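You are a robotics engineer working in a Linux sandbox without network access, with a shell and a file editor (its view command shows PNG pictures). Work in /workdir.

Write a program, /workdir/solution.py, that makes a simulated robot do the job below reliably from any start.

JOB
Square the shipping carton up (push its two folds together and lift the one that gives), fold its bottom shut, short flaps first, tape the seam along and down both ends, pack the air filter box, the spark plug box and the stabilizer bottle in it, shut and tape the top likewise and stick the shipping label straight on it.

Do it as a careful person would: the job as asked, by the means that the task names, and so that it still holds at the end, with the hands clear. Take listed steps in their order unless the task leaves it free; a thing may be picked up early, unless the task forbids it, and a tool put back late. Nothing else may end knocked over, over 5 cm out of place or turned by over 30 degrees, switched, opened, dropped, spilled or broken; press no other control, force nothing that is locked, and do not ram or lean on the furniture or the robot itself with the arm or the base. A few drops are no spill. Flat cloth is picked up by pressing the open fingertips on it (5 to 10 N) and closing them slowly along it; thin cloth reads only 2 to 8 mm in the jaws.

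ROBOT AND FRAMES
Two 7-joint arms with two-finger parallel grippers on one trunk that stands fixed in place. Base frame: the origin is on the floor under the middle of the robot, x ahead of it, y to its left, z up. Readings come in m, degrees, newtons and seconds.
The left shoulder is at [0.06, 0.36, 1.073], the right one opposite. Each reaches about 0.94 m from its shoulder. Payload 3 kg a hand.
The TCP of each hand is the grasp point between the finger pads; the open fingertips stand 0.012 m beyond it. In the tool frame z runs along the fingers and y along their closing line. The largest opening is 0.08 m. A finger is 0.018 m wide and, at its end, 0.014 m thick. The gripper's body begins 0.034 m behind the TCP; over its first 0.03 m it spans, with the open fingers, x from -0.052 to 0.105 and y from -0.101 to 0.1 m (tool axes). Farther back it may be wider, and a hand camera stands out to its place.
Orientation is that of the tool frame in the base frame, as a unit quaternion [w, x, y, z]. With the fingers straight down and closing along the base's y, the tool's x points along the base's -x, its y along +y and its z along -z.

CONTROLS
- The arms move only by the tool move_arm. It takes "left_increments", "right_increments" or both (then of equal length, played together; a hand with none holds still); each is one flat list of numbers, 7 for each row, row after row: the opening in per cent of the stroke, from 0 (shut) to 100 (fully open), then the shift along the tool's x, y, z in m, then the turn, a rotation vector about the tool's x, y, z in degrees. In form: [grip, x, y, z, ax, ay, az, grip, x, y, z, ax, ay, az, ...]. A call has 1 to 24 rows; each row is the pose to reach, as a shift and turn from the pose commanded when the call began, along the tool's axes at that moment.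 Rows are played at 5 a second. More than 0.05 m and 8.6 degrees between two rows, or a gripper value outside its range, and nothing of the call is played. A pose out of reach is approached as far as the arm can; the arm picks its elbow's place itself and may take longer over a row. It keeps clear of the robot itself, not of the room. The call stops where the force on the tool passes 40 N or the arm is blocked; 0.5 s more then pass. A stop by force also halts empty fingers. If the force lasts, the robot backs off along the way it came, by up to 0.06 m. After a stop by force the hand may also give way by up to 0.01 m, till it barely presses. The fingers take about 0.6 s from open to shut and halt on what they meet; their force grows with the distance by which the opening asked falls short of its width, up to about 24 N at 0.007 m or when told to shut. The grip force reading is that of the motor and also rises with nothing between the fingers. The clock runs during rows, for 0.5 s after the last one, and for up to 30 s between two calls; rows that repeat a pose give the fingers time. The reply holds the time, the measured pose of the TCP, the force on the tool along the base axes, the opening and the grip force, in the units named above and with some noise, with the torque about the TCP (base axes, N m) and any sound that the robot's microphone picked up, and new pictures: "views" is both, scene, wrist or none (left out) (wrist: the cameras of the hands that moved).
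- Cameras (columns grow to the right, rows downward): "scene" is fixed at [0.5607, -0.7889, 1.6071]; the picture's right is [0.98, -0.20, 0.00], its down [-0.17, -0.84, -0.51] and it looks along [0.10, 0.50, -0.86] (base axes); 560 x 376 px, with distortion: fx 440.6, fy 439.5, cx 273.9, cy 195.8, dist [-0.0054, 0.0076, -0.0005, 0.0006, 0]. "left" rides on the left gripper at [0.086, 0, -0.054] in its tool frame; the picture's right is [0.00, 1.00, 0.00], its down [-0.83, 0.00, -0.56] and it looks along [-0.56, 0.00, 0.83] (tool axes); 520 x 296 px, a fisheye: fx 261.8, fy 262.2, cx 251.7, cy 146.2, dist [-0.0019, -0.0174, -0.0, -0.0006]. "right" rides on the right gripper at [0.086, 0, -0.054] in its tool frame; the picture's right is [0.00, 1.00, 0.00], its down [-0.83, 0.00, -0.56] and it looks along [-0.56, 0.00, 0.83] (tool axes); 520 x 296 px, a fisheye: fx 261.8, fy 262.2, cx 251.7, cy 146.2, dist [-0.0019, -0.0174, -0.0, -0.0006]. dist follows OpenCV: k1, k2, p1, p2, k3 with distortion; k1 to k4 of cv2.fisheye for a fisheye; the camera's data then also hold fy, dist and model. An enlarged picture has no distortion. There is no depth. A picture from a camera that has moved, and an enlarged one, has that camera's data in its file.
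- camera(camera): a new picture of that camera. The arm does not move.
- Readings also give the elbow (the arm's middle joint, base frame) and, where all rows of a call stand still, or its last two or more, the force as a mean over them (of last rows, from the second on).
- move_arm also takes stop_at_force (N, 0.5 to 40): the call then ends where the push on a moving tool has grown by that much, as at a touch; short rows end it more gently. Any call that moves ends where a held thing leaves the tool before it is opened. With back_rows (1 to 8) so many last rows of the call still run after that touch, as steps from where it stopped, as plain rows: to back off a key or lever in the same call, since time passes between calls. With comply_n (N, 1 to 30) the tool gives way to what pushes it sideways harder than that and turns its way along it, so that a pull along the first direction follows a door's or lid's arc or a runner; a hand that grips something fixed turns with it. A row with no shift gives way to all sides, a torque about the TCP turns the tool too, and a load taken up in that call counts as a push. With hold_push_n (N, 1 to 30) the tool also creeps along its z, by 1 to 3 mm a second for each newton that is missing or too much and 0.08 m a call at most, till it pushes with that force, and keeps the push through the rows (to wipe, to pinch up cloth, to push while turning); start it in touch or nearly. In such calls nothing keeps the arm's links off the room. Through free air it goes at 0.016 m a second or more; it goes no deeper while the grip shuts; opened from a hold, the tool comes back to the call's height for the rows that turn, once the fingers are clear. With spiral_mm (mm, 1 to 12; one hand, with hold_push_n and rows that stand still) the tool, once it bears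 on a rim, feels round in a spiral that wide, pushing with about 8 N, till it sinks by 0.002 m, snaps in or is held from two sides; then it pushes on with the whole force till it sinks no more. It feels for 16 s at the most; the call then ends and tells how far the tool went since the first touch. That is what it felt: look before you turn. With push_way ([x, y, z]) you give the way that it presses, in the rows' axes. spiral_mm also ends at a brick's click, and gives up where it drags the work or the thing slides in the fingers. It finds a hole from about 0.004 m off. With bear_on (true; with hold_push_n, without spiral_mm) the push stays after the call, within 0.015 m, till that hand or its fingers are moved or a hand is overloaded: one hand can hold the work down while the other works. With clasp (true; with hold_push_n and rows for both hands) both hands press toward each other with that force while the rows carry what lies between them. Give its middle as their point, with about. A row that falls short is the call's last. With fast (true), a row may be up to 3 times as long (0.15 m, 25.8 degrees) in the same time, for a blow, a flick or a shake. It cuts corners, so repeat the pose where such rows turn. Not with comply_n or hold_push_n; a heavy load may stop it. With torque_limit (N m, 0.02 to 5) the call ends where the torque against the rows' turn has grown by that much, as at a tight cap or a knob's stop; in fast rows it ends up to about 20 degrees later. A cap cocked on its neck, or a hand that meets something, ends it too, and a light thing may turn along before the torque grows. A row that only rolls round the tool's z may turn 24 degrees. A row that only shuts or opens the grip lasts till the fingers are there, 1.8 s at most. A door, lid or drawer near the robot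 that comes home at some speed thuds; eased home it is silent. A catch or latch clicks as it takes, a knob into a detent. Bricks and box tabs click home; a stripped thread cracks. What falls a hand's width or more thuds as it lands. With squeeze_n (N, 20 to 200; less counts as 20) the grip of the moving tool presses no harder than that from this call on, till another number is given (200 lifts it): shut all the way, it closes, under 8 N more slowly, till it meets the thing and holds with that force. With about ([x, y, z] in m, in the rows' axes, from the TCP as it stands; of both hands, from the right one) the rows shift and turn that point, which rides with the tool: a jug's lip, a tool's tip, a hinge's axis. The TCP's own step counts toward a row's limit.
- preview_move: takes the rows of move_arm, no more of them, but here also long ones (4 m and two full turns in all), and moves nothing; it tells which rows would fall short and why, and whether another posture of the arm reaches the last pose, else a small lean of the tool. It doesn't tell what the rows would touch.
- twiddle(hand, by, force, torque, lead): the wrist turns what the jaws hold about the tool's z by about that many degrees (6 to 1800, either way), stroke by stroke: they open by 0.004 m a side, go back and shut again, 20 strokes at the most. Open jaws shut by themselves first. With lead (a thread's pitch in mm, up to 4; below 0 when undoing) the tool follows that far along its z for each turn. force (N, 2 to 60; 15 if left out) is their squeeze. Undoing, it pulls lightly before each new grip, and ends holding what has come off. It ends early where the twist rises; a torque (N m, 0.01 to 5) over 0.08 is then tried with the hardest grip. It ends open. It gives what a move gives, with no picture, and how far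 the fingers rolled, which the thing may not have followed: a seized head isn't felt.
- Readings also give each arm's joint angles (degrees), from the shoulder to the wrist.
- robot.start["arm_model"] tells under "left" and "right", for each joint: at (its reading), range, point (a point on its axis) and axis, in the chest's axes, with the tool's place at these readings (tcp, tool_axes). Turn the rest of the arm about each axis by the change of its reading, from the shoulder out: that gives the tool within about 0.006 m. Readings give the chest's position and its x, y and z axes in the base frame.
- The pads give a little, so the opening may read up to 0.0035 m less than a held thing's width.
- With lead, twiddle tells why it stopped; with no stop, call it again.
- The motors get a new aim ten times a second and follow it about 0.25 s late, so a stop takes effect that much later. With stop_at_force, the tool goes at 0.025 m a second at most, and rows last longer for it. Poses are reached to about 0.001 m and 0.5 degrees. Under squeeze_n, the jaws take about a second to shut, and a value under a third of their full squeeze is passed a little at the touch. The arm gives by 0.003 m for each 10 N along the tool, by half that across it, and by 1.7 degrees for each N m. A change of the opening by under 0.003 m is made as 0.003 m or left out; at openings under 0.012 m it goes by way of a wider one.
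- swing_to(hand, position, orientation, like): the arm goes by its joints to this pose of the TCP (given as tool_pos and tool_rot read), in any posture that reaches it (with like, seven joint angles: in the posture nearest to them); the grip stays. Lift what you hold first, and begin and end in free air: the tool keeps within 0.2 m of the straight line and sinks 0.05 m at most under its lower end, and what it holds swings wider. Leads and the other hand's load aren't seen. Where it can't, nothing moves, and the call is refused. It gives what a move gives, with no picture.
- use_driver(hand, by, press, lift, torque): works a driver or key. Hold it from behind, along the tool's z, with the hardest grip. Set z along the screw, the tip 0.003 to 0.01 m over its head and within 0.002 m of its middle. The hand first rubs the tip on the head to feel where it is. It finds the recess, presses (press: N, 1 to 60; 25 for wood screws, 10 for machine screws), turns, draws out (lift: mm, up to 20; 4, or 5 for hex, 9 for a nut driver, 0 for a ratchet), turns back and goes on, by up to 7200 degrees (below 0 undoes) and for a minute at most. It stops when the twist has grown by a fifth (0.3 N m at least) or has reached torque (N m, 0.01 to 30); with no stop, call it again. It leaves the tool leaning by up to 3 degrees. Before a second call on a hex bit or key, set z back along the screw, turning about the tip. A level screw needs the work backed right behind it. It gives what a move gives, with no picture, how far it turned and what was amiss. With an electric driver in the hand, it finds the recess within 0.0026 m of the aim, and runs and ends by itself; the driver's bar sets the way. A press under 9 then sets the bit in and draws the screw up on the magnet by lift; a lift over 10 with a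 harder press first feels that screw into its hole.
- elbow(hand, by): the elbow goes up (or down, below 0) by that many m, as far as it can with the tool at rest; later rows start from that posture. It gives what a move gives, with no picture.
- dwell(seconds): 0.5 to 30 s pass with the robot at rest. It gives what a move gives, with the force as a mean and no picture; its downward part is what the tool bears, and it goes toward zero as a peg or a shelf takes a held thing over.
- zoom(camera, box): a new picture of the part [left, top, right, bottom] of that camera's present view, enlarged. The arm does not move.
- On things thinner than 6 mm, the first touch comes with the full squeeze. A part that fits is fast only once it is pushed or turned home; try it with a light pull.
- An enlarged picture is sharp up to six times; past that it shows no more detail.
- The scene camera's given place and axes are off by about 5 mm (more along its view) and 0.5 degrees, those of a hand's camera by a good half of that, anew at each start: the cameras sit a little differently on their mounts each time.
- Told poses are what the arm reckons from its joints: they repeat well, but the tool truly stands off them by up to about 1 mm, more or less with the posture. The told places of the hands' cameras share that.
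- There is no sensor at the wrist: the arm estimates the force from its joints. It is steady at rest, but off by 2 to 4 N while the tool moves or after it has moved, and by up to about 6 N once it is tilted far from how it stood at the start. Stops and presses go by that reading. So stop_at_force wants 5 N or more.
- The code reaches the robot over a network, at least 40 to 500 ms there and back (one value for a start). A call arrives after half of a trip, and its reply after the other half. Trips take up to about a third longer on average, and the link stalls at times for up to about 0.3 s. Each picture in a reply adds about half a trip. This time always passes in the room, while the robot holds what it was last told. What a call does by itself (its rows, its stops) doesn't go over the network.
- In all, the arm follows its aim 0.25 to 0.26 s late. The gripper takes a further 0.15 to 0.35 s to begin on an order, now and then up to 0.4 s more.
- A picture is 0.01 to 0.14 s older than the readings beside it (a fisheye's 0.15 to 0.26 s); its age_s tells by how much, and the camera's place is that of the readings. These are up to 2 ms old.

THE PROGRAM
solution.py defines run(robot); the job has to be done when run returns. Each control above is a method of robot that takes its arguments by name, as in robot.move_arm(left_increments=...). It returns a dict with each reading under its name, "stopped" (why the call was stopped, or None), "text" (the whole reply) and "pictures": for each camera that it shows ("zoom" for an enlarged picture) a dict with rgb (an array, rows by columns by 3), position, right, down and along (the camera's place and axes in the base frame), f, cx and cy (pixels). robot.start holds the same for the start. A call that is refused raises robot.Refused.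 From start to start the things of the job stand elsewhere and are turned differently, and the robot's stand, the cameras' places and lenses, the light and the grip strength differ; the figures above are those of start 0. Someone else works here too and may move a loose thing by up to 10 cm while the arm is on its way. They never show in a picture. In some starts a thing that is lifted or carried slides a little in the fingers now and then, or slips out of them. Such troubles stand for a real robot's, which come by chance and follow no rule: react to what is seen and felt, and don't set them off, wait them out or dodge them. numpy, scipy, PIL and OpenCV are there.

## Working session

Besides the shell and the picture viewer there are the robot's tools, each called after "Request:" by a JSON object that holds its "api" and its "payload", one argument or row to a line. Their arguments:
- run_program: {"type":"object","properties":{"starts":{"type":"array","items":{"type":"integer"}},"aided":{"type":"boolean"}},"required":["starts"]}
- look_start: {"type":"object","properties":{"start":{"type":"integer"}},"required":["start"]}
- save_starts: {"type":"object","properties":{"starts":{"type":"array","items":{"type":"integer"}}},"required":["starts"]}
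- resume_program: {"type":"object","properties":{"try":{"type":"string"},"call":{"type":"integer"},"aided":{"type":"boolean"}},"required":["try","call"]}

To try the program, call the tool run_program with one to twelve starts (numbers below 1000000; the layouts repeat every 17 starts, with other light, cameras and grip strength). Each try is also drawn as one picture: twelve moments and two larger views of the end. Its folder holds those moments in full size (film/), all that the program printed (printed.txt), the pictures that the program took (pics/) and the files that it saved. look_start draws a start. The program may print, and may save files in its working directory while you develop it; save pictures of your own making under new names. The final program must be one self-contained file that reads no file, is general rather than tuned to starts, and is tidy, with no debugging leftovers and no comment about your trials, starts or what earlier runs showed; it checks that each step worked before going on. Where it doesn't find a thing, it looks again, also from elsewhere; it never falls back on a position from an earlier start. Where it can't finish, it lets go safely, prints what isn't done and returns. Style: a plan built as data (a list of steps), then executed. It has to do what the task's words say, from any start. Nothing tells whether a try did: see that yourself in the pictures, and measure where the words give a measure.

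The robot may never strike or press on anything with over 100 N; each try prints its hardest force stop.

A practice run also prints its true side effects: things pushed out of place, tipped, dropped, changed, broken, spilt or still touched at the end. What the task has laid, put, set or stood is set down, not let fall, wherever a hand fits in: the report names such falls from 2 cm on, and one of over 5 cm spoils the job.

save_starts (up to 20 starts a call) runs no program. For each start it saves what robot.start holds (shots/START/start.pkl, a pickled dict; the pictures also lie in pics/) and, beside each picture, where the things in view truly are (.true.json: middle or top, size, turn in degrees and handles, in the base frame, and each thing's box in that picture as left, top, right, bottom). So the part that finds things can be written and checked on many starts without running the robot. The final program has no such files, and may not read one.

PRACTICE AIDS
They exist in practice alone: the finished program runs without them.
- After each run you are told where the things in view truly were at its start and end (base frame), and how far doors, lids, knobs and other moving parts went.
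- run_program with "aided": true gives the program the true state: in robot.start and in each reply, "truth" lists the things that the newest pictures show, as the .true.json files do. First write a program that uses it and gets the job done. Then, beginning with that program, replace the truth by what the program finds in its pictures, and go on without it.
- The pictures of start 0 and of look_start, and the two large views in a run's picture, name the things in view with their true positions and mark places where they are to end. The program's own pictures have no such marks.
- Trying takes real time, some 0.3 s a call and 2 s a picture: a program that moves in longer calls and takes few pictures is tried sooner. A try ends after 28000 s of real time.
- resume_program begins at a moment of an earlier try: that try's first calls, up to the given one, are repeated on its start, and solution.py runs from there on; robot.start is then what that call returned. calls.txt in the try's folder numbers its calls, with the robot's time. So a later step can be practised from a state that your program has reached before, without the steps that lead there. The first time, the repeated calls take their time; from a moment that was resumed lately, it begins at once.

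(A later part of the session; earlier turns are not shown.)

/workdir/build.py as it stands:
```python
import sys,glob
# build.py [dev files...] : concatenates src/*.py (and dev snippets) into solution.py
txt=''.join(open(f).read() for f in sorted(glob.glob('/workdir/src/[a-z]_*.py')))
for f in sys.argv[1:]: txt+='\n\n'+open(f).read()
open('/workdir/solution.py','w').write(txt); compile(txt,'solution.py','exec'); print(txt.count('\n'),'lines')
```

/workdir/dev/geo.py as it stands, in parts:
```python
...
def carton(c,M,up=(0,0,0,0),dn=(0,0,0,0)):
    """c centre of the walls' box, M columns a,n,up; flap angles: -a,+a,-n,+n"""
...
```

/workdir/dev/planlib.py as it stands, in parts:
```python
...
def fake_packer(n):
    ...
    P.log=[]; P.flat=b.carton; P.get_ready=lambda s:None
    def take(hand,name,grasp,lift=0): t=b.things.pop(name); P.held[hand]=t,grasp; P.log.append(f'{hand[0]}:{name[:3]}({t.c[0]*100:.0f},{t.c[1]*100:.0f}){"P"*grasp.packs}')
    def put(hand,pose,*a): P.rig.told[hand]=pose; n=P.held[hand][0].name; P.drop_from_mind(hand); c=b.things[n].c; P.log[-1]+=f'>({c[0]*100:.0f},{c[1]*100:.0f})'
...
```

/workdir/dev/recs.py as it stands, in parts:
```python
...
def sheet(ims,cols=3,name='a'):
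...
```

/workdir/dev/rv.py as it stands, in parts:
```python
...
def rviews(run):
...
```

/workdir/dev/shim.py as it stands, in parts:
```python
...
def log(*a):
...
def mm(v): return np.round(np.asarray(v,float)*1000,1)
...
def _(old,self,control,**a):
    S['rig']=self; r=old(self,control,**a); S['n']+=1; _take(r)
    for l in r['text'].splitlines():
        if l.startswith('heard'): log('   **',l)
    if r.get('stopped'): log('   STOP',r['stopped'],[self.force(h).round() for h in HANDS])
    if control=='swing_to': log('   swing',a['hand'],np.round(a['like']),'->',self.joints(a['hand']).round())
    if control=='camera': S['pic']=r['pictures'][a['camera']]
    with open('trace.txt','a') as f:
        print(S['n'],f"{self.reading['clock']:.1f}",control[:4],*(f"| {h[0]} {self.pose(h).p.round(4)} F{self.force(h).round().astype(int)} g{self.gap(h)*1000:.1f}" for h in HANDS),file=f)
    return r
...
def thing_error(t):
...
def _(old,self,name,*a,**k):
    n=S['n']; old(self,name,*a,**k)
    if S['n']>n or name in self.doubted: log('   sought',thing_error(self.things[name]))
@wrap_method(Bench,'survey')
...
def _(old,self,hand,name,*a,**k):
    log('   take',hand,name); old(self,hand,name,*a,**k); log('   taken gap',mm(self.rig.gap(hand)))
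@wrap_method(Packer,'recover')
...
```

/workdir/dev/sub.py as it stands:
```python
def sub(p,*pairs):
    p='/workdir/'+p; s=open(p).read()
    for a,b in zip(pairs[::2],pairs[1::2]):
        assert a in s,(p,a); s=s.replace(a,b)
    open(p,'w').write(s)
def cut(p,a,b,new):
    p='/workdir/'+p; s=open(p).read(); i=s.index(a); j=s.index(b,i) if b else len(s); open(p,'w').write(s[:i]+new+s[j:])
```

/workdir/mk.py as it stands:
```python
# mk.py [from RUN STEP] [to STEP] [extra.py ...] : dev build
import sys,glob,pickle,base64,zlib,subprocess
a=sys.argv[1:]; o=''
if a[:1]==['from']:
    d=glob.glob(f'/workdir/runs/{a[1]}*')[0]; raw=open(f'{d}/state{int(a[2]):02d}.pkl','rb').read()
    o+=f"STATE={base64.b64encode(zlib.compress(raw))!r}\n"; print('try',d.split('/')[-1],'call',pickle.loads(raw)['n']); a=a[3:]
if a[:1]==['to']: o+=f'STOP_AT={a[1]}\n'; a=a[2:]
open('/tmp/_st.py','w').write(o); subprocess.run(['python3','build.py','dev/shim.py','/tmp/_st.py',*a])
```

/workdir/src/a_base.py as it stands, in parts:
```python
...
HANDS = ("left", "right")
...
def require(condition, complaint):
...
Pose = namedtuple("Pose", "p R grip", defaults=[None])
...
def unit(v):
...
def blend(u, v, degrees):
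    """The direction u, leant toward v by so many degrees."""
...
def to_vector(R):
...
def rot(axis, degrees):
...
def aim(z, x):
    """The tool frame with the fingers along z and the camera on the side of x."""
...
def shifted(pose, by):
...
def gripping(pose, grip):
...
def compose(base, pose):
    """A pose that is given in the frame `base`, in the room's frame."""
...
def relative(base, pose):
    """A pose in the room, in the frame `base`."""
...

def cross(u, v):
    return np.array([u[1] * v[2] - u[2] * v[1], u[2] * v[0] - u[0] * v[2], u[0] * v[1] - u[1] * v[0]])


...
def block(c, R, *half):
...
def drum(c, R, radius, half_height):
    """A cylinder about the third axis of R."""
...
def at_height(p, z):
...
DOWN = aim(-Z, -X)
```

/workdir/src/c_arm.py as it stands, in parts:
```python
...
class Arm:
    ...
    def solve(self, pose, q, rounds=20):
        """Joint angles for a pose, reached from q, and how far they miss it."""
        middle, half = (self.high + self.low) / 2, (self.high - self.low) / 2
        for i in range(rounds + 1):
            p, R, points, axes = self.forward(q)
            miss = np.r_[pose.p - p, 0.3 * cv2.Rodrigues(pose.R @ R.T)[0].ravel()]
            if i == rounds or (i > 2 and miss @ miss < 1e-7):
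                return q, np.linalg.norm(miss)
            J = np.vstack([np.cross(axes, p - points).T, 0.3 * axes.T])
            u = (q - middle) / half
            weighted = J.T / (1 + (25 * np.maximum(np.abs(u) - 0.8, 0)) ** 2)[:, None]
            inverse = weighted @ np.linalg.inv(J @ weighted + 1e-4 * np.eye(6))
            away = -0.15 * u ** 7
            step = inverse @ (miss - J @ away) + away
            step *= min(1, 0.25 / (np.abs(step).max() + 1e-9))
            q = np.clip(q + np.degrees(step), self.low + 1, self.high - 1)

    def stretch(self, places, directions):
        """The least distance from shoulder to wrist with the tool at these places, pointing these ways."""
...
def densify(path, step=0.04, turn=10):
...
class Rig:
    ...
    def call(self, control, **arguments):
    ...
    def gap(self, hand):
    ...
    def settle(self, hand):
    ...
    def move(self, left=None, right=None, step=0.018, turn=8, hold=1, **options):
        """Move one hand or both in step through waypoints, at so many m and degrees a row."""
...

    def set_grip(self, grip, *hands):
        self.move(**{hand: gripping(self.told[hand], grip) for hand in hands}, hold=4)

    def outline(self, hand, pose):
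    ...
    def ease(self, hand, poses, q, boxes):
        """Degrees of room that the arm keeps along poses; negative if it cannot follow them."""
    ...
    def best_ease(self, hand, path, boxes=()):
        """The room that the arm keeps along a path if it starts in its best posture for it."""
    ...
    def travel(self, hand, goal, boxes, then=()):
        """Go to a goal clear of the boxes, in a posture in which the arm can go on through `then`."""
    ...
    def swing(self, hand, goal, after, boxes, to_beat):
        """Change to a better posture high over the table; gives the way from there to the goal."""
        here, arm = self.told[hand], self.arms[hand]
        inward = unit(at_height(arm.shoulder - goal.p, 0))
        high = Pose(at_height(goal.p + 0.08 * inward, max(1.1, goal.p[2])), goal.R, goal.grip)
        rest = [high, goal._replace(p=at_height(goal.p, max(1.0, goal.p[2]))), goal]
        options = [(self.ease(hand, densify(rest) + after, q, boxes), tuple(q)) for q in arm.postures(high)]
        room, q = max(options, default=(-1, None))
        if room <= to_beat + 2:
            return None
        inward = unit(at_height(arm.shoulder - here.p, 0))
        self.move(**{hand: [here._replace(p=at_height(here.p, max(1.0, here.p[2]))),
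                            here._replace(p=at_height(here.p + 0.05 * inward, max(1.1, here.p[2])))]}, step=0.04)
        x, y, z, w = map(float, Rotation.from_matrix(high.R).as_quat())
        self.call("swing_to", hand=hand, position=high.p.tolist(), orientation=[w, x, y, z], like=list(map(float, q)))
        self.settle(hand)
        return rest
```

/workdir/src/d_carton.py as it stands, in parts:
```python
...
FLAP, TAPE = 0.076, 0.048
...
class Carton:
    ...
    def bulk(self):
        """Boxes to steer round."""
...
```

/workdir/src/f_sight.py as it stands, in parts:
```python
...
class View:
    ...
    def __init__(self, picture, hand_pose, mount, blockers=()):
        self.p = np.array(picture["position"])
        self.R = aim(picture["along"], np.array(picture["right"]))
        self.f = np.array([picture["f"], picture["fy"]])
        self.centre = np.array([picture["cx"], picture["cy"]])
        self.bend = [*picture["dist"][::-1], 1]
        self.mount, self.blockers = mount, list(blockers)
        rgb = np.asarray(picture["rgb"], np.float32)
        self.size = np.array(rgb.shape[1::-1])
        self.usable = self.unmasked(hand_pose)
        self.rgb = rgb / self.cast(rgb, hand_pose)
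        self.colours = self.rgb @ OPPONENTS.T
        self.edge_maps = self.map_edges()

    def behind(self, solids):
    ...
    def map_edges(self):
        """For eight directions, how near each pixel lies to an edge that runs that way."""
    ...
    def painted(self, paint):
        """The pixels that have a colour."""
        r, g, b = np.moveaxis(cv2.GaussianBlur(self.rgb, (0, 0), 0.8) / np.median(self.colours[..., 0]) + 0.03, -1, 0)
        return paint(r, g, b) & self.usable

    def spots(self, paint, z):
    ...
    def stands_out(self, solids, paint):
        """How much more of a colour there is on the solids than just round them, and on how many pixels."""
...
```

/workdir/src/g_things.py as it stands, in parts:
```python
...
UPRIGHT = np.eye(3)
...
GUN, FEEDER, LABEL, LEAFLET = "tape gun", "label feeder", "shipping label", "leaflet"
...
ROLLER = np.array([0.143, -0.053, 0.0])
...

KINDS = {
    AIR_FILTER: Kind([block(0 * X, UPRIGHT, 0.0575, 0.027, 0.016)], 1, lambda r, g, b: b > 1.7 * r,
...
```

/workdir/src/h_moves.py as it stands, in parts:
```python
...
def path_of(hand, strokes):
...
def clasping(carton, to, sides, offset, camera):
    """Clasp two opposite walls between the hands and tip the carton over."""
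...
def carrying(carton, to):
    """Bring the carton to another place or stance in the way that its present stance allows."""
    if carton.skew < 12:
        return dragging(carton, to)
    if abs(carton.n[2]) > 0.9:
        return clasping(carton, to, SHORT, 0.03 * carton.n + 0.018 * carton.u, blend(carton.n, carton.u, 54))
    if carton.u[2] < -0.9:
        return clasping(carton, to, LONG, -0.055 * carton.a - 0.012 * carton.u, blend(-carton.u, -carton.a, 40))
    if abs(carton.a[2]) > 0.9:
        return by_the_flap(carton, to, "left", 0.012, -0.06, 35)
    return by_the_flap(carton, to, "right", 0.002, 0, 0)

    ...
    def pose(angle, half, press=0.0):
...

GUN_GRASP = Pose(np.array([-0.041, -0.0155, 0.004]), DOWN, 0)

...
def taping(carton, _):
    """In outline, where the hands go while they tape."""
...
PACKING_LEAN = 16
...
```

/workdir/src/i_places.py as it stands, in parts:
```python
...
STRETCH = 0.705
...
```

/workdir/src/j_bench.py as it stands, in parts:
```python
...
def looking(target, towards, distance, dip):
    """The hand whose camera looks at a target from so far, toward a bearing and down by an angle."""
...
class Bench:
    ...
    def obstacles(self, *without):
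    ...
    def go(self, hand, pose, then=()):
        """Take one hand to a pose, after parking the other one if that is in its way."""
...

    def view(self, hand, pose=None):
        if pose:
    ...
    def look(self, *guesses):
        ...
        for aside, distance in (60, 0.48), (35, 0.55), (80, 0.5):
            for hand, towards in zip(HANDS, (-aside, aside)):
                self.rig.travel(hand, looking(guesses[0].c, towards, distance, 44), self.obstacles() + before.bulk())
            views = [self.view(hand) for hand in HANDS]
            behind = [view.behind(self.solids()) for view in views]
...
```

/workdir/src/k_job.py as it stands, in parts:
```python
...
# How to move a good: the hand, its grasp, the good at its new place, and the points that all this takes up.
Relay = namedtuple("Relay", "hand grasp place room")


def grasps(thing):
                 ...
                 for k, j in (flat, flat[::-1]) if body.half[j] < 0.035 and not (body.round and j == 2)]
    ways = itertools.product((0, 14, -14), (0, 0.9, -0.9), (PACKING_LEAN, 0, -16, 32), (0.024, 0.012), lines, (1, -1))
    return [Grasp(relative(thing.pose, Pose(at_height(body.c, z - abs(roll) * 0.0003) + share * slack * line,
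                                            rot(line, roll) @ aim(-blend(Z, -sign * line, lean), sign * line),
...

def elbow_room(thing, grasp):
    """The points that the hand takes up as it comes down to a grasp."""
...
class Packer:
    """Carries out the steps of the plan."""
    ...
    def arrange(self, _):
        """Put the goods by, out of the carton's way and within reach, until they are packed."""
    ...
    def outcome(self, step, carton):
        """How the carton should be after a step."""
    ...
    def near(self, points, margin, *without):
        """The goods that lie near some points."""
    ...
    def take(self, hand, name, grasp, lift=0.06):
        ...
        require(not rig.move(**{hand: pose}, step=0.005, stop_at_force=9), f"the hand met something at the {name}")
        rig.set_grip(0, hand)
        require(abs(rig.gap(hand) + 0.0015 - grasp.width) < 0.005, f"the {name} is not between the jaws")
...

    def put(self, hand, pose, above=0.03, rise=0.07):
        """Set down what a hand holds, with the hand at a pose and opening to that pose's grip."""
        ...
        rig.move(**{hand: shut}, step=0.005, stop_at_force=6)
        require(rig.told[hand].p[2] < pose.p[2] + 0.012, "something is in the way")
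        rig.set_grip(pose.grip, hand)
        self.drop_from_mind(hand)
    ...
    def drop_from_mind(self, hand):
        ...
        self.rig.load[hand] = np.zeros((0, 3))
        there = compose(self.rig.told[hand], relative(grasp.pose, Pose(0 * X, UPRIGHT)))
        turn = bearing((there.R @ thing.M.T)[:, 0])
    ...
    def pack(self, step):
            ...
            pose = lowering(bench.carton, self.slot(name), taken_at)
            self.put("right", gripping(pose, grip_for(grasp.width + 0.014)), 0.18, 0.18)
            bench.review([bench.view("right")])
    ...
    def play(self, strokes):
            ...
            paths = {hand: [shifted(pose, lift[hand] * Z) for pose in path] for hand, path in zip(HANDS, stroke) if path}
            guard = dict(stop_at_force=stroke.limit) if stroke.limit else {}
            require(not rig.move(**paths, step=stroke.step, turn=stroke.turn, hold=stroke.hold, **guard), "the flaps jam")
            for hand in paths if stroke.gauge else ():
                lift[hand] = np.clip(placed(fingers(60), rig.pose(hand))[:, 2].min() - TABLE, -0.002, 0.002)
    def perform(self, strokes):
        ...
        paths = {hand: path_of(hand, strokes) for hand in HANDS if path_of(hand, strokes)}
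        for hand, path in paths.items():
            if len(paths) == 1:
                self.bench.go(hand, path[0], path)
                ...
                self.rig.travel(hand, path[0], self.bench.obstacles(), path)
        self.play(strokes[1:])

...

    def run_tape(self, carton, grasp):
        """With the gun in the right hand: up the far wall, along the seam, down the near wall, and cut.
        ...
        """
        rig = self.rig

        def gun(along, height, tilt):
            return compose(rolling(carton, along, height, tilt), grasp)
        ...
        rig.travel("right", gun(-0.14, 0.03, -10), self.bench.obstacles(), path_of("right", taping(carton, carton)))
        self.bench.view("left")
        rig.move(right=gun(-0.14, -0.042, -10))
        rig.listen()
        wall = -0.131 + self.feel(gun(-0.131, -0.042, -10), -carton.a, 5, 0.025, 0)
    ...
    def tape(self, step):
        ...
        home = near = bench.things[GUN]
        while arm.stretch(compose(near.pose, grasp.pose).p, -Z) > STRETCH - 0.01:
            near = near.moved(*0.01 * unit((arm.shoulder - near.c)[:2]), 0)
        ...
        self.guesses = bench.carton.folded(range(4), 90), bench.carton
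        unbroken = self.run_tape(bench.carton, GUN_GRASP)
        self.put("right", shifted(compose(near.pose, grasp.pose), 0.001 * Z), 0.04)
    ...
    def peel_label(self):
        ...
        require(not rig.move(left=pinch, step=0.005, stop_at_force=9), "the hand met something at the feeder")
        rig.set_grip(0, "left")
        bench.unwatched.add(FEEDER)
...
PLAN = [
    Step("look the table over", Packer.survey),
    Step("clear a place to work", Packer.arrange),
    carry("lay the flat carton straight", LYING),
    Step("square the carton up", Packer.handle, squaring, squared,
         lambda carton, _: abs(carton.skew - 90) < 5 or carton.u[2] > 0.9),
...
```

```bash
cd /workdir; cat > /tmp/e.py <<'E'
exec(open('/workdir/dev/sub.py').read())
sub('src/c_arm.py','''    def set_grip(self, grip, *hands):
        self.move(**{hand: gripping(self.told[hand], grip) for hand in hands}, hold=4)
''','''    def set_grip(self, hand, grip, **options):
        self.move(**{hand: gripping(self.told[hand], grip)}, hold=5, **options)
''')
cut('src/c_arm.py','''        options = [(self.ease(hand, densify(rest)''',None,'''        options = sorted((self.ease(hand, densify(rest) + after, q, boxes), q.tolist()) for q in arm.postures(high))
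        postures = [q for room, q in options[::-1] if room > to_beat + 2]
        if postures:
            inward = unit(at_height(arm.shoulder - here.p, 0))
            self.move(**{hand: [here._replace(p=at_height(here.p, max(1.0, here.p[2]))),
                                here._replace(p=at_height(here.p + 0.05 * inward, max(1.1, here.p[2])))]}, step=0.04)
        x, y, z, w = map(float, Rotation.from_matrix(high.R).as_quat())
        for q in postures:
            with contextlib.suppress(Trouble):
                self.call("swing_to", hand=hand, position=high.p.tolist(), orientation=[w, x, y, z], like=q)
                self.settle(hand)
                return rest
        require(not postures, f"the {hand} arm cannot change its posture")
        return None
''')
sub('src/h_moves.py','GUN_GRASP = Pose(np.array([-0.041, -0.0155, 0.004]), DOWN, 0)',
'''# The hand leans so far that the handle all but touches its camera: so the heavy gun cannot droop in the jaws.
GUN_GRASP = Pose(np.array([-0.041, -0.0155, 0.004]), aim(-blend(Z, -X, 17), -X), 0)''',
'''    if carton.u[2] < -0.9:
''','''    if carton.flaps[2:].max() > 20 and carton.u[2] > 0.9:
        return clasping(carton, to, (3, 2), 0.025 * carton.u, blend(carton.u, -carton.a, 15))
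    if carton.u[2] < -0.9:
''')
sub('src/j_bench.py','''    def view(self, hand''','''    def go_both(self, paths, boxes=()):
        """Take both hands to where their paths begin; the right one first if it is on the left one's side."""
        crossed = self.rig.told["right"].p[1] > paths["left"][0].p[1] - 0.22
        for hand in HANDS[::-1] if crossed else HANDS:
            self.rig.travel(hand, paths[hand][0], self.obstacles() + list(boxes), paths[hand][1:])

    def view(self, hand''',
'''            for hand, towards in zip(HANDS, (-aside, aside)):
                self.rig.travel(hand, looking(guesses[0].c, towards, distance, 44), self.obstacles() + before.bulk())
''','''            self.go_both({hand: [looking(guesses[0].c, towards, distance, 44)]
                          for hand, towards in zip(HANDS, (-aside, aside))}, before.bulk())
''')
cut('src/k_job.py','''        for hand, path in paths.items():
            if len(paths) == 1:''','''        self.play(strokes[1:])''','''        if len(paths) == 2:
            self.bench.go_both(paths)
        else:
            (hand, path), = paths.items()
            self.bench.go(hand, path[0], path)
''')
sub('src/k_job.py','(PACKING_LEAN, 0, -16, 32)','(PACKING_LEAN, 0, -16, 32, 45)','abs(roll) * 0.0003','abs(roll) * 0.0001',
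'rig.set_grip(0, hand)','rig.set_grip(hand, 0, squeeze_n=GENTLE if name in GOODS else FIRM)',
'rig.set_grip(pose.grip, hand)','rig.set_grip(hand, pose.grip)','rig.set_grip(0, "left")','rig.set_grip("left", 0, squeeze_n=FIRM)',
'''        require(rig.told[hand].p[2] < pose.p[2] + 0.012, "something is in the way")
''','''        require(rig.told[hand].p[2] < pose.p[2] + early, "something is in the way")
''','def put(self, hand, pose, above=0.03, rise=0.07):','def put(self, hand, pose, above=0.03, rise=0.07, early=1.0):',
'grasp.width + 0.014)), 0.18, 0.18)','grasp.width + 0.014)), 0.18, 0.18, 0.02)',
'''            guard = dict(stop_at_force=stroke.limit) if stroke.limit else {}
            require(not rig.move(**paths, step=stroke.step, turn=stroke.turn, hold=stroke.hold, **guard), "the flaps jam")
''','''            options = dict(squeeze_n=FIRM, **({"stop_at_force": stroke.limit} if stroke.limit else {}))
            require(not rig.move(**paths, step=stroke.step, turn=stroke.turn, hold=stroke.hold, **options), "the flaps jam")
''','Relay = namedtuple("Relay", "hand grasp place room")\n','Relay = namedtuple("Relay", "hand grasp place room")\nGENTLE, FIRM = 20, 200\n',
'''        self.bench.view("left")
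        rig.move(right=gun(-0.14, -0.042, -10))
''','''        grasp = seen_gun_grasp(self.bench.view("left"), rig.pose("right"))
        rig.move(right=[gun(-0.14, 0.03, -10), gun(-0.14, -0.042, -10)], turn=4)
''','def run_tape(self, carton, grasp):','def run_tape(self, carton):','''        rig = self.rig

        def gun(''','''        rig, grasp = self.rig, GUN_GRASP

        def gun(''','self.run_tape(bench.carton, GUN_GRASP)','self.run_tape(bench.carton)',
'while arm.stretch(compose(near.pose, grasp.pose).p, -Z) > STRETCH - 0.01:','while arm.stretch(compose(near.pose, grasp.pose).p, near.M @ grasp.pose.R[:, 2]) > STRETCH - 0.01:',
'''def elbow_room(thing''','''def seen_gun_grasp(view, hand_pose):
    """How the hand holds the gun, which may have slid or turned in the jaws, by where a picture shows its roller."""
    def rollers(grasp):
        gun = compose(hand_pose, inverse(grasp))
        return [drum(gun.p + gun.R @ ROLLER, gun.R, 0.0123, TAPE / 2)]

    candidates = [Pose(GUN_GRASP.p - slide * X, rot(Y, turn) @ GUN_GRASP.R, 0)
                  for slide in np.arange(-0.015, 0.0155, 0.0015) for turn in np.arange(-8, 8.1, 0.5)]
    contrast, best = max((view.stands_out(rollers(grasp), orange)[0], i) for i, grasp in enumerate(candidates))
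    require(contrast > 0.35, "the tape gun has turned in the jaws")
    return candidates[best]


def elbow_room(thing''','relative(grasp.pose, Pose(0 * X, UPRIGHT))','inverse(grasp.pose)')
sub('src/a_base.py','def cross(u, v):','def inverse(pose):\n    return Pose(-pose.p @ pose.R, pose.R.T)\n\n\ndef cross(u, v):')
sub('src/c_arm.py','''            inverse = weighted @''','''            solver = weighted @''','step = inverse @','step = solver @')
sub('src/g_things.py','KINDS = {','def orange(r, g, b):\n    return (b < 0.33 * r) & (g < 0.72 * r)\n\n\nKINDS = {')
sub('src/f_sight.py','''        self.edge_maps = self.map_edges()
''','''        self.edge_maps, self.paints = self.map_edges(), {}
''','''        r, g, b = np.moveaxis(cv2.GaussianBlur(self.rgb, (0, 0), 0.8) / np.median(self.colours[..., 0]) + 0.03, -1, 0)
        return paint(r, g, b) & self.usable
''','''        if paint not in self.paints:
            rgb = cv2.GaussianBlur(self.rgb, (0, 0), 0.8) / np.median(self.colours[..., 0]) + 0.03
            self.paints[paint] = paint(*np.moveaxis(rgb, -1, 0)) & self.usable
        return self.paints[paint]
''')
sub('dev/shim.py',"if S['n']>n or name in self.doubted: log('   sought',thing_error(self.things[name]))","if S['n']>n or name in self.doubted: log('   sought','PACKED'*(name in self.packed),thing_error(self.things.get(name) or self.packed[name]))",
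"g{self.gap(h)*1000:.1f}\" for h in HANDS),file=f)","g{self.gap(h)*1000:.1f}/{self.reading[h+'_grasp_force']:.0f}\" for h in HANDS),file=f)",
"log('   taken gap',mm(self.rig.gap(hand)))","log('   taken gap',mm(self.rig.gap(hand)),self.rig.reading[hand+'_grasp_force'])")
open('/workdir/dev/shim.py','a').write('''
_sg=seen_gun_grasp
def seen_gun_grasp(v,p):
    r=_sg(v,p); g=compose(p,inverse(r)); t=FRESH.get('red tape gun')
    log('   gun slide',mm(r.p-GUN_GRASP.p),'turn',np.degrees(to_vector(r.R@GUN_GRASP.R.T)).round(1),t and (mm(g.p-t['centre']),t['tilt'])); return r
''')
E
python3 /tmp/e.py; cat > /tmp/e.py <<'E'
exec(open('/workdir/dev/evl.py').read())
GUN_GRASP=GUN_GRASP._replace(R=DOWN); ims=[]
for run in ('074_start0','074_start10','074_start4','073_start14'):
    for v in rviews(run):
        if v.hand=='left' and v.r['told']['right'][2]==0:
            p,R,_=v.r['told']['right']; t0=time.time()
            ims.append(np.dstack([v.painted(orange)*255]*3).astype(np.uint8))
            try:
                r=seen_gun_grasp(v,Pose(p,R)); g=compose(Pose(p,R),inverse(r))
                print(run,v.n,(r.p-GUN_GRASP.p).round(4),np.degrees(to_vector(r.R@GUN_GRASP.R.T)),v.stands_out([drum(g.p+g.R@ROLLER,g.R,.0123,.024)],orange),(g.p-v.T['red tape gun']['centre']).round(4),time.time()-t0)
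            except Trouble as e: print(run,v.n,e)
sheet(ims[:6],3)
E
python3 /tmp/e.py
```

```text
074_start0 138 the tape gun has turned in the jaws
074_start10 145 [-0.004  0.     0.   ] [0.  0.5 0. ] (np.float64(0.4686192468619247), np.int64(697)) [-0.001 -0.002 -0.005] 0.45941805839538574
074_start4 143 [-0.006  0.     0.   ] [0.  0.5 0. ] (np.float64(0.6042857142857143), np.int64(680)) [-0.001 -0.001 -0.006] 0.4564530849456787
073_start14 133 [-0.006  0.     0.   ] [0.  0.5 0. ] (np.float64(0.5236728837876614), np.int64(677)) [-0.    -0.    -0.007] 0.49709272384643555
073_start14 372 [-0.006  0.     0.   ] [0.  0.5 0. ] (np.float64(0.5574712643678161), np.int64(676)) [-0.     0.001 -0.008] 0.4469118118286133
073_start14 426 [-0.004  0.     0.   ] [0. 0. 0.] (np.float64(0.5450762829403606), np.int64(701)) [-0.001  0.    -0.006] 0.48195838928222656
073_start14 483 [-0.004  0.     0.   ] [ 0.  -0.5  0. ] (np.float64(0.5458452722063037), np.int64(678)) [-0.001 -0.001 -0.007] 0.4712958335876465
073_start14 537 [-0.006  0.     0.   ] [ 0.  -0.5  0. ] (np.float64(0.5655270655270656), np.int64(682)) [ 0.     0.    -0.007] 0.4588658809661865
073_start14 591 [-0.004  0.     0.   ] [0. 0. 0.] (np.float64(0.546742209631728), np.int64(686)) [-0.    -0.001 -0.007] 0.4913613796234131
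```

View /workdir/v/a.png

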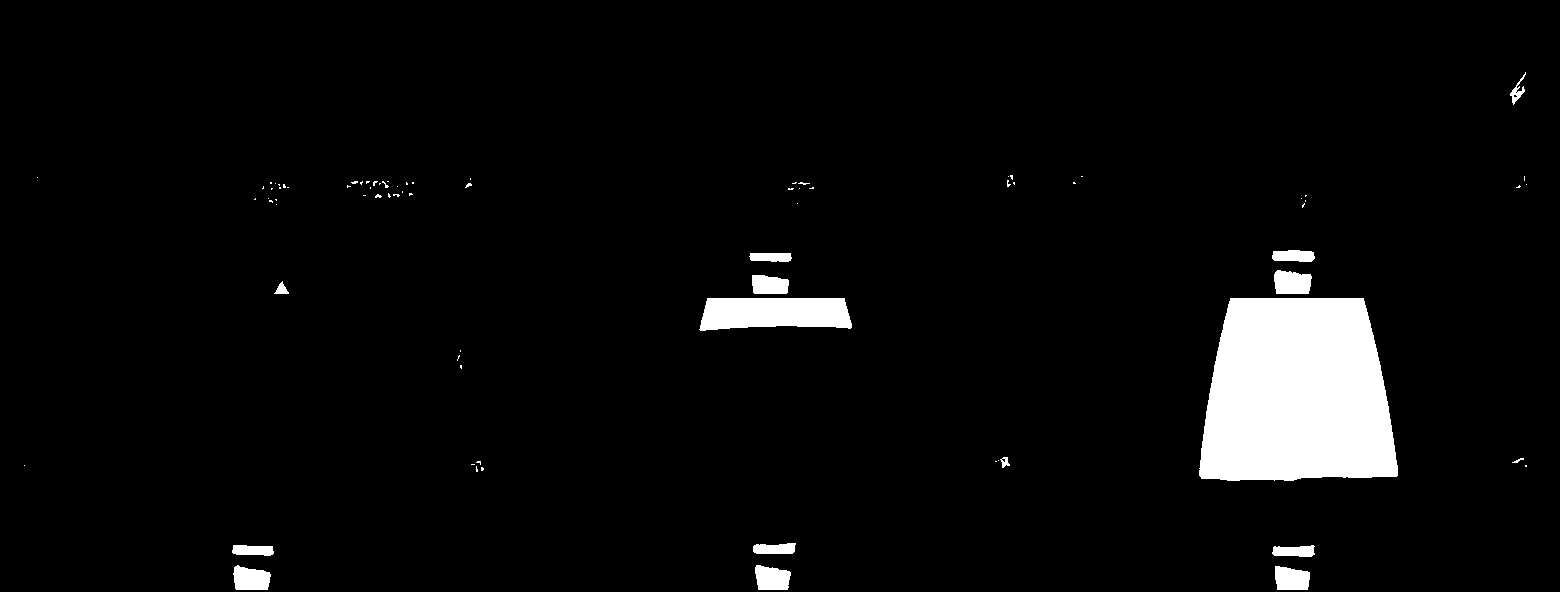

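```bash
cd /workdir; python3 - <<'E'
exec(open('/workdir/dev/sub.py').read())
sub('src/k_job.py','''    def rollers(grasp):
        gun = compose(hand_pose, inverse(grasp))
        return [drum(gun.p + gun.R @ ROLLER, gun.R, 0.0123, TAPE / 2)]
''','''    def underside(grasp):
        gun = compose(hand_pose, inverse(grasp))
        return [block(gun.p + gun.R @ (ROLLER + 0.008 * X), gun.R, 0.0043, 0.002, TAPE / 2)]
''','rollers(grasp), orange','underside(grasp), orange')
E
sed -i 's/\[drum(g.p+g.R@ROLLER,g.R,.0123,.024)\]/[block(g.p+g.R@(ROLLER+.008*X),g.R,.0043,.002,.024)]/' /tmp/e.py; python3 /tmp/e.py
cat > /tmp/t.py <<'E'
exec(open('/workdir/dev/planlib.py').read())
for n in map(int,sys.argv[1:]):
    t0=time.time(); P=fake_packer(n); b=P.bench
    b.review=lambda v: [b.packed.__setitem__(k,b.things.pop(k)) for k in list(b.things) if k in GOODS and np.linalg.norm((b.things[k].c-b.carton.c)[:2])<.1 and b.carton.skew>80]
    try:
        P.arrange(None); P.log.append('|')
        for s in PLAN[2:]:
            if s.action is Packer.pack: P.pack(s)
            elif s.strokes and s.action is Packer.handle or s.action is Packer.tape:
                if s.action is Packer.tape:
                    K=b.carton; g=compose(b.things[GUN].pose,GUN_GRASP); P.log.append(f"[tape({K.c[0]*100:.0f},{K.c[1]*100:.0f},{K.yaw:.0f}) ease{P.rig.best_ease('right',path_of('right',taping(K,K))):.0f} gun{P.rig.arms['right'].stretch(g.p,g.R[:,2]):.3f}/{P.rig.best_ease('right',[shifted(g,.07*Z),g]):.0f}]")
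                P.bench.carton=P.outcome(s,P.bench.carton)
            if len(P.sweeps)>1: P.sweeps.pop(s,None)
    except Trouble as e: P.log.append('!!!'+str(e))
    print(n,f'{time.time()-t0:.0f}s',*P.log,flush=True)
E
cp /tmp/t.py dev/plantest.py; (OMP_NUM_THREADS=1 python3 /tmp/t.py 0 1 2 3 4 5 6 7 8 > /tmp/o1 & OMP_NUM_THREADS=1 python3 /tmp/t.py 9 10 11 12 13 14 15 16 > /tmp/o2; wait); cat /tmp/o1 /tmp/o2
```

```text
074_start0 138 the tape gun has turned in the jaws
074_start10 145 [0.004 0.    0.   ] [0. 0. 0.] (np.float64(0.9090909090909091), np.int64(200)) [-0.003 -0.001  0.004] 0.3576536178588867
074_start4 143 [0.006 0.    0.   ] [0.  0.5 0. ] (np.float64(0.8878684639312694), np.int64(195)) [-0.003 -0.001  0.005] 0.3485894203186035
073_start14 133 [0.006 0.    0.   ] [0. 0. 0.] (np.float64(0.8867232286172896), np.int64(176)) [-0.002  0.     0.004] 0.34821152687072754
073_start14 372 [0.006 0.    0.   ] [0. 1. 0.] (np.float64(0.8823910874625873), np.int64(174)) [-0.002  0.001  0.004] 0.33721470832824707
073_start14 426 [0.006 0.    0.   ] [0.  0.5 0. ] (np.float64(0.8862761072433712), np.int64(195)) [-0.003  0.     0.004] 0.33544087409973145
073_start14 483 [0.007 0.    0.   ] [0. 0. 0.] (np.float64(0.8979591836734694), np.int64(176)) [-0.003 -0.001  0.005] 0.3480250835418701
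073_start14 537 [0.006 0.    0.   ] [0. 0. 0.] (np.float64(0.8851180921806925), np.int64(176)) [-0.002 -0.     0.004] 0.3320765495300293
073_start14 591 [0.006 0.    0.   ] [0. 0. 0.] (np.float64(0.8910531773070656), np.int64(195)) [-0.002 -0.001  0.003] 0.3285520076751709Traceback (most recent call last):
  File "/tmp/t.py", line 6, in <module>
    P.arrange(None); P.log.append('|')
    ~~~~~~~~~^^^^^^
  File "<string>", line 1667, in arrange
  File "<string>", line 1724, in move_good
  File "<string>", line 6, in take
TypeError: can't multiply sequence by non-int of type 'numpy.bool'
Traceback (most recent call last):
  File "/tmp/t.py", line 6, in <module>
    P.arrange(None); P.log.append('|')
    ~~~~~~~~~^^^^^^
  File "<string>", line 1669, in arrange
  File "<string>", line 1724, in move_good
  File "<string>", line 6, in take
TypeError: can't multiply sequence by non-int of type 'numpy.bool'
```

```bash
cd /workdir; sed -i 's/(ROLLER + 0.008 \* X), gun.R, 0.0043/(ROLLER + 0.003 * X), gun.R, 0.0043/' src/k_job.py; sed -i 's/"P"\*grasp.packs/"P"*bool(grasp.packs)/' dev/planlib.py; sed -i 's/ROLLER+.008/ROLLER+.003/' /tmp/e.py; python3 /tmp/e.py | cut -c1-140; (OMP_NUM_THREADS=1 python3 /tmp/t.py 0 1 2 3 4 5 6 7 8 > /tmp/o1 & OMP_NUM_THREADS=1 python3 /tmp/t.py 9 10 11 12 13 14 15 16 > /tmp/o2; wait); cat /tmp/o1 /tmp/o2
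```

```text
074_start0 138 the tape gun has turned in the jaws
074_start10 145 [0. 0. 0.] [0.  0.5 0. ] (np.float64(0.9069767441860465), np.int64(195)) [-0.002 -0.001 -0.   ] 0.35732269287109375
074_start4 143 [0. 0. 0.] [0. 0. 0.] (np.float64(0.8674615913781243), np.int64(176)) [-0.002 -0.    -0.   ] 0.3287336826324463
073_start14 133 [0.002 0.    0.   ] [0.  0.5 0. ] (np.float64(0.9069767441860465), np.int64(195)) [-0.002 -0.    -0.   ] 0.3346283435821533
073_start14 372 [0.002 0.    0.   ] [0.  0.5 0. ] (np.float64(0.8910531773070656), np.int64(195)) [-0.002  0.001 -0.   ] 0.32877683639526367
073_start14 426 [0.002 0.    0.   ] [0. 0. 0.] (np.float64(0.892068506817426), np.int64(174)) [-0.002  0.    -0.   ] 0.32593822479248047
073_start14 483 [0.002 0.    0.   ] [0. 0. 0.] (np.float64(0.9021613348762552), np.int64(195)) [-0.002 -0.001 -0.001] 0.35451674461364746
073_start14 537 [0.002 0.    0.   ] [0.  0.5 0. ] (np.float64(0.8917032863849765), np.int64(193)) [-0.001 -0.001  0.   ] 0.32439112663269043
073_start14 591 [0.003 0.    0.   ] [0. 0. 0.] (np.float64(0.8846837505554732), np.int64(195)) [-0.001 -0.001  0.001] 0.3548908233642578
0 25s r:spa(82,-21)>(58,8) l:air(61,-7)P>(63,18) | [tape(64,-31,0) ease9 gun0.631/44] r:air(63,18)P>(62,-26) r:spa(58,8)P>(69,-26) r:sta(68,9)P>(66,-25) [tape(65,-26,5) ease14 gun0.631/44]
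1 25s l:air(65,8)P>(58,15) r:spa(76,1)>(76,5) | [tape(67,-16,-5) ease11 gun0.633/44] r:air(58,15)P>(63,-22) l:spa(76,5)>(66,5) r:spa(66,5)P>(70,-22) r:sta(73,12)P>(67,-21) [tape(67,-22,0) ease11 gun0.633/44]
2 31s r:spa(74,-2)P>(68,10) l:sta(62,-6)P>(78,18) | [tape(67,-18,-10) ease11 gun0.561/54] l:air(67,21)P>(61,8) r:air(61,8)P>(63,-22) r:spa(68,10)P>(70,-22) l:sta(78,18)P>(68,8) r:sta(68,8)P>(67,-21) [tape(67,-22,0) ease11 gun0.561/54]
3 7s l:air(67,9)P>(63,15) | [tape(70,-19,-5) ease13 gun0.622/45] r:air(63,15)P>(67,-18) l:spa(76,6)P>(71,5) r:spa(71,5)P>(74,-18) l:sta(78,20)P>(66,10) r:sta(66,10)P>(71,-17) [tape(70,-17,-5) ease15 gun0.622/45]
4 15s l:air(69,-13)P>(61,15) l:sta(63,-3)P>(63,23) | [tape(65,-28,0) ease8 gun0.740/-1] l:air(61,15)>(63,13) r:air(63,13)P>(62,-24) r:spa(71,6)P>(69,-24) r:sta(63,23)P>(66,-23) [tape(66,-25,5) ease15 gun0.740/-1]
5 19s l:spa(61,-16)P>(58,23) | [tape(65,-25,5) ease11 gun0.709/10] l:air(60,7)>(58,8) r:air(58,8)P>(63,-23) r:spa(58,23)P>(70,-23) l:sta(75,15)P>(66,10) r:sta(66,10)P>(67,-22) [tape(66,-24,5) ease14 gun0.709/10]
6 21s | [tape(67,-16,-5) ease11 gun0.569/52] l:air(64,19)P>(61,15) r:air(61,15)P>(63,-22) l:spa(74,7)P>(68,8) r:spa(68,8)P>(70,-22) l:sta(75,22)P>(63,13) r:sta(63,13)P>(67,-21) [tape(67,-22,0) ease11 gun0.569/52]
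7 26s l:air(68,-5)P>(58,20) r:spa(72,-13)P>(76,5) l:sta(65,9)P>(68,15) | [tape(65,-25,5) ease11 gun0.582/51] r:air(58,20)P>(63,-22) r:spa(76,5)P>(70,-22) r:sta(68,15)P>(67,-21) [tape(67,-22,0) ease11 gun0.582/51]
8 7s l:spa(69,1)P>(63,15) | [tape(70,-19,-5) ease13 gun0.624/45] l:air(79,14)P>(71,8) r:air(71,8)P>(67,-18) r:spa(63,15)P>(74,-18) l:sta(89,20)>(68,8) r:sta(68,8)P>(71,-17) [tape(70,-17,-5) ease15 gun0.624/45]
9 24s r:air(69,-7)P>(63,18) r:spa(92,-17)>(71,23) l:sta(67,5)P>(76,15) | [tape(69,-23,0) ease12 gun0.701/17] r:air(63,18)P>(67,-19) l:spa(71,23)P>(61,15) r:spa(61,15)P>(74,-19) l:sta(76,15)P>(68,8) r:sta(68,8)P>(71,-18) [tape(69,-21,0) ease14 gun0.701/17]
10 18s l:spa(74,-2)P>(58,10) l:sta(67,9)P>(63,15) | [tape(65,-25,5) ease11 gun0.617/46] l:air(80,10)>(68,5) r:air(68,5)P>(63,-22) r:spa(58,10)P>(70,-22) r:sta(63,15)P>(67,-21) [tape(67,-22,0) ease11 gun0.617/46]
11 15s l:air(62,-0)P>(63,15) l:spa(73,1)>(73,20) | [tape(70,-19,-5) ease13 gun0.719/-5] l:air(63,15)>(63,8) r:air(63,8)P>(67,-18) l:spa(73,20)P>(63,15) r:spa(63,15)P>(74,-18) r:sta(73,10)P>(71,-17) [tape(70,-17,-5) ease15 gun0.719/-5]
12 22s r:spa(74,1)>(61,15) l:air(64,2)P>(71,10) | [tape(67,-19,-10) ease10 gun0.643/42] r:air(71,10)P>(63,-22) r:spa(61,15)P>(70,-22) l:sta(81,17)P>(68,8) r:sta(68,8)P>(67,-21) [tape(67,-22,0) ease11 gun0.643/42]
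13 23s l:air(64,9)>(63,13) | [tape(67,-16,-5) ease11 gun0.578/50] l:air(63,13)>(63,8) r:air(63,8)P>(63,-22) l:spa(74,16)P>(68,8) r:spa(68,8)P>(70,-22) r:sta(60,20)P>(67,-21) [tape(67,-22,0) ease11 gun0.578/50]
14 22s l:air(62,10)P>(61,18) | [tape(67,-18,-10) ease11 gun0.581/51] r:air(61,18)P>(63,-22) r:spa(74,5)P>(70,-22) l:sta(83,15)P>(68,8) r:sta(68,8)P>(67,-21) [tape(67,-22,0) ease11 gun0.581/51]
15 13s r:air(64,-8)P>(61,13) l:sta(62,-0)P>(58,23) | [tape(65,-30,0) ease10 gun0.621/46] r:air(61,13)P>(62,-27) l:spa(76,9)P>(68,8) r:spa(68,8)P>(69,-27) r:sta(58,23)P>(66,-26) [tape(65,-26,0) ease10 gun0.621/46]
16 23s l:air(63,8)P>(63,13) l:spa(63,-3)P>(73,3) | [tape(67,-19,-10) ease10 gun0.590/50] r:air(63,13)P>(63,-22) r:spa(73,3)P>(70,-22) l:sta(76,16)P>(68,8) r:sta(68,8)P>(67,-21) [tape(67,-22,0) ease11 gun0.590/50]
```

```bash
cd /workdir; python3 mk.py; cat > dev/lg.sh <<'E'
#!/bin/bash
# lg.sh RUN : compact log
for d in /workdir/runs/$1*; do echo "#### $(basename $d)"; grep -v "sought\|^\S* \S*       \|mounts\|heard: rip\(, rip\)*$" $d/log.txt | sed -E 's/ a\[[^]]*\]//; s/ u\[[^]]*\]//; s/ (tyaw|tilt)[-0-9.]+//g; s/ [a-z]{2,3}=-?[0-9]+//g; s/  +/ /g; s/\(the readings are from after the stop\)//; s/; the commanded pose[^[]*/ /' | cut -c1-${2:-170}; done
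E
chmod +x dev/lg.sh
cat > dev/tr.sh <<'E'
#!/bin/bash
# tr.sh RUN : only the unusual lines
for d in /workdir/runs/$1*; do echo "#### $(basename $d) $(tail -1 $d/trace.txt | cut -d' ' -f1,2)"; awk '/== /{s=$0; next} /TROUBLE|STOP|heard|swing|feel|gun slide|False|taken|PACKED|label/{if(s){print s; s=""} print}' $d/log.txt | grep -v "heard: rip\(, rip\)*$\|^\S* \S*       " | sed -E 's/  +/ /g; s/\(the readings are from after the stop\)//; s/; the commanded pose[^[]*/ /; s/stopped in row//; s/the force on the tool//; s/ cpu[0-9]+//' | cut -c1-${2:-170}; done
E
chmod +x dev/tr.sh
```

```text
2175 lines
```

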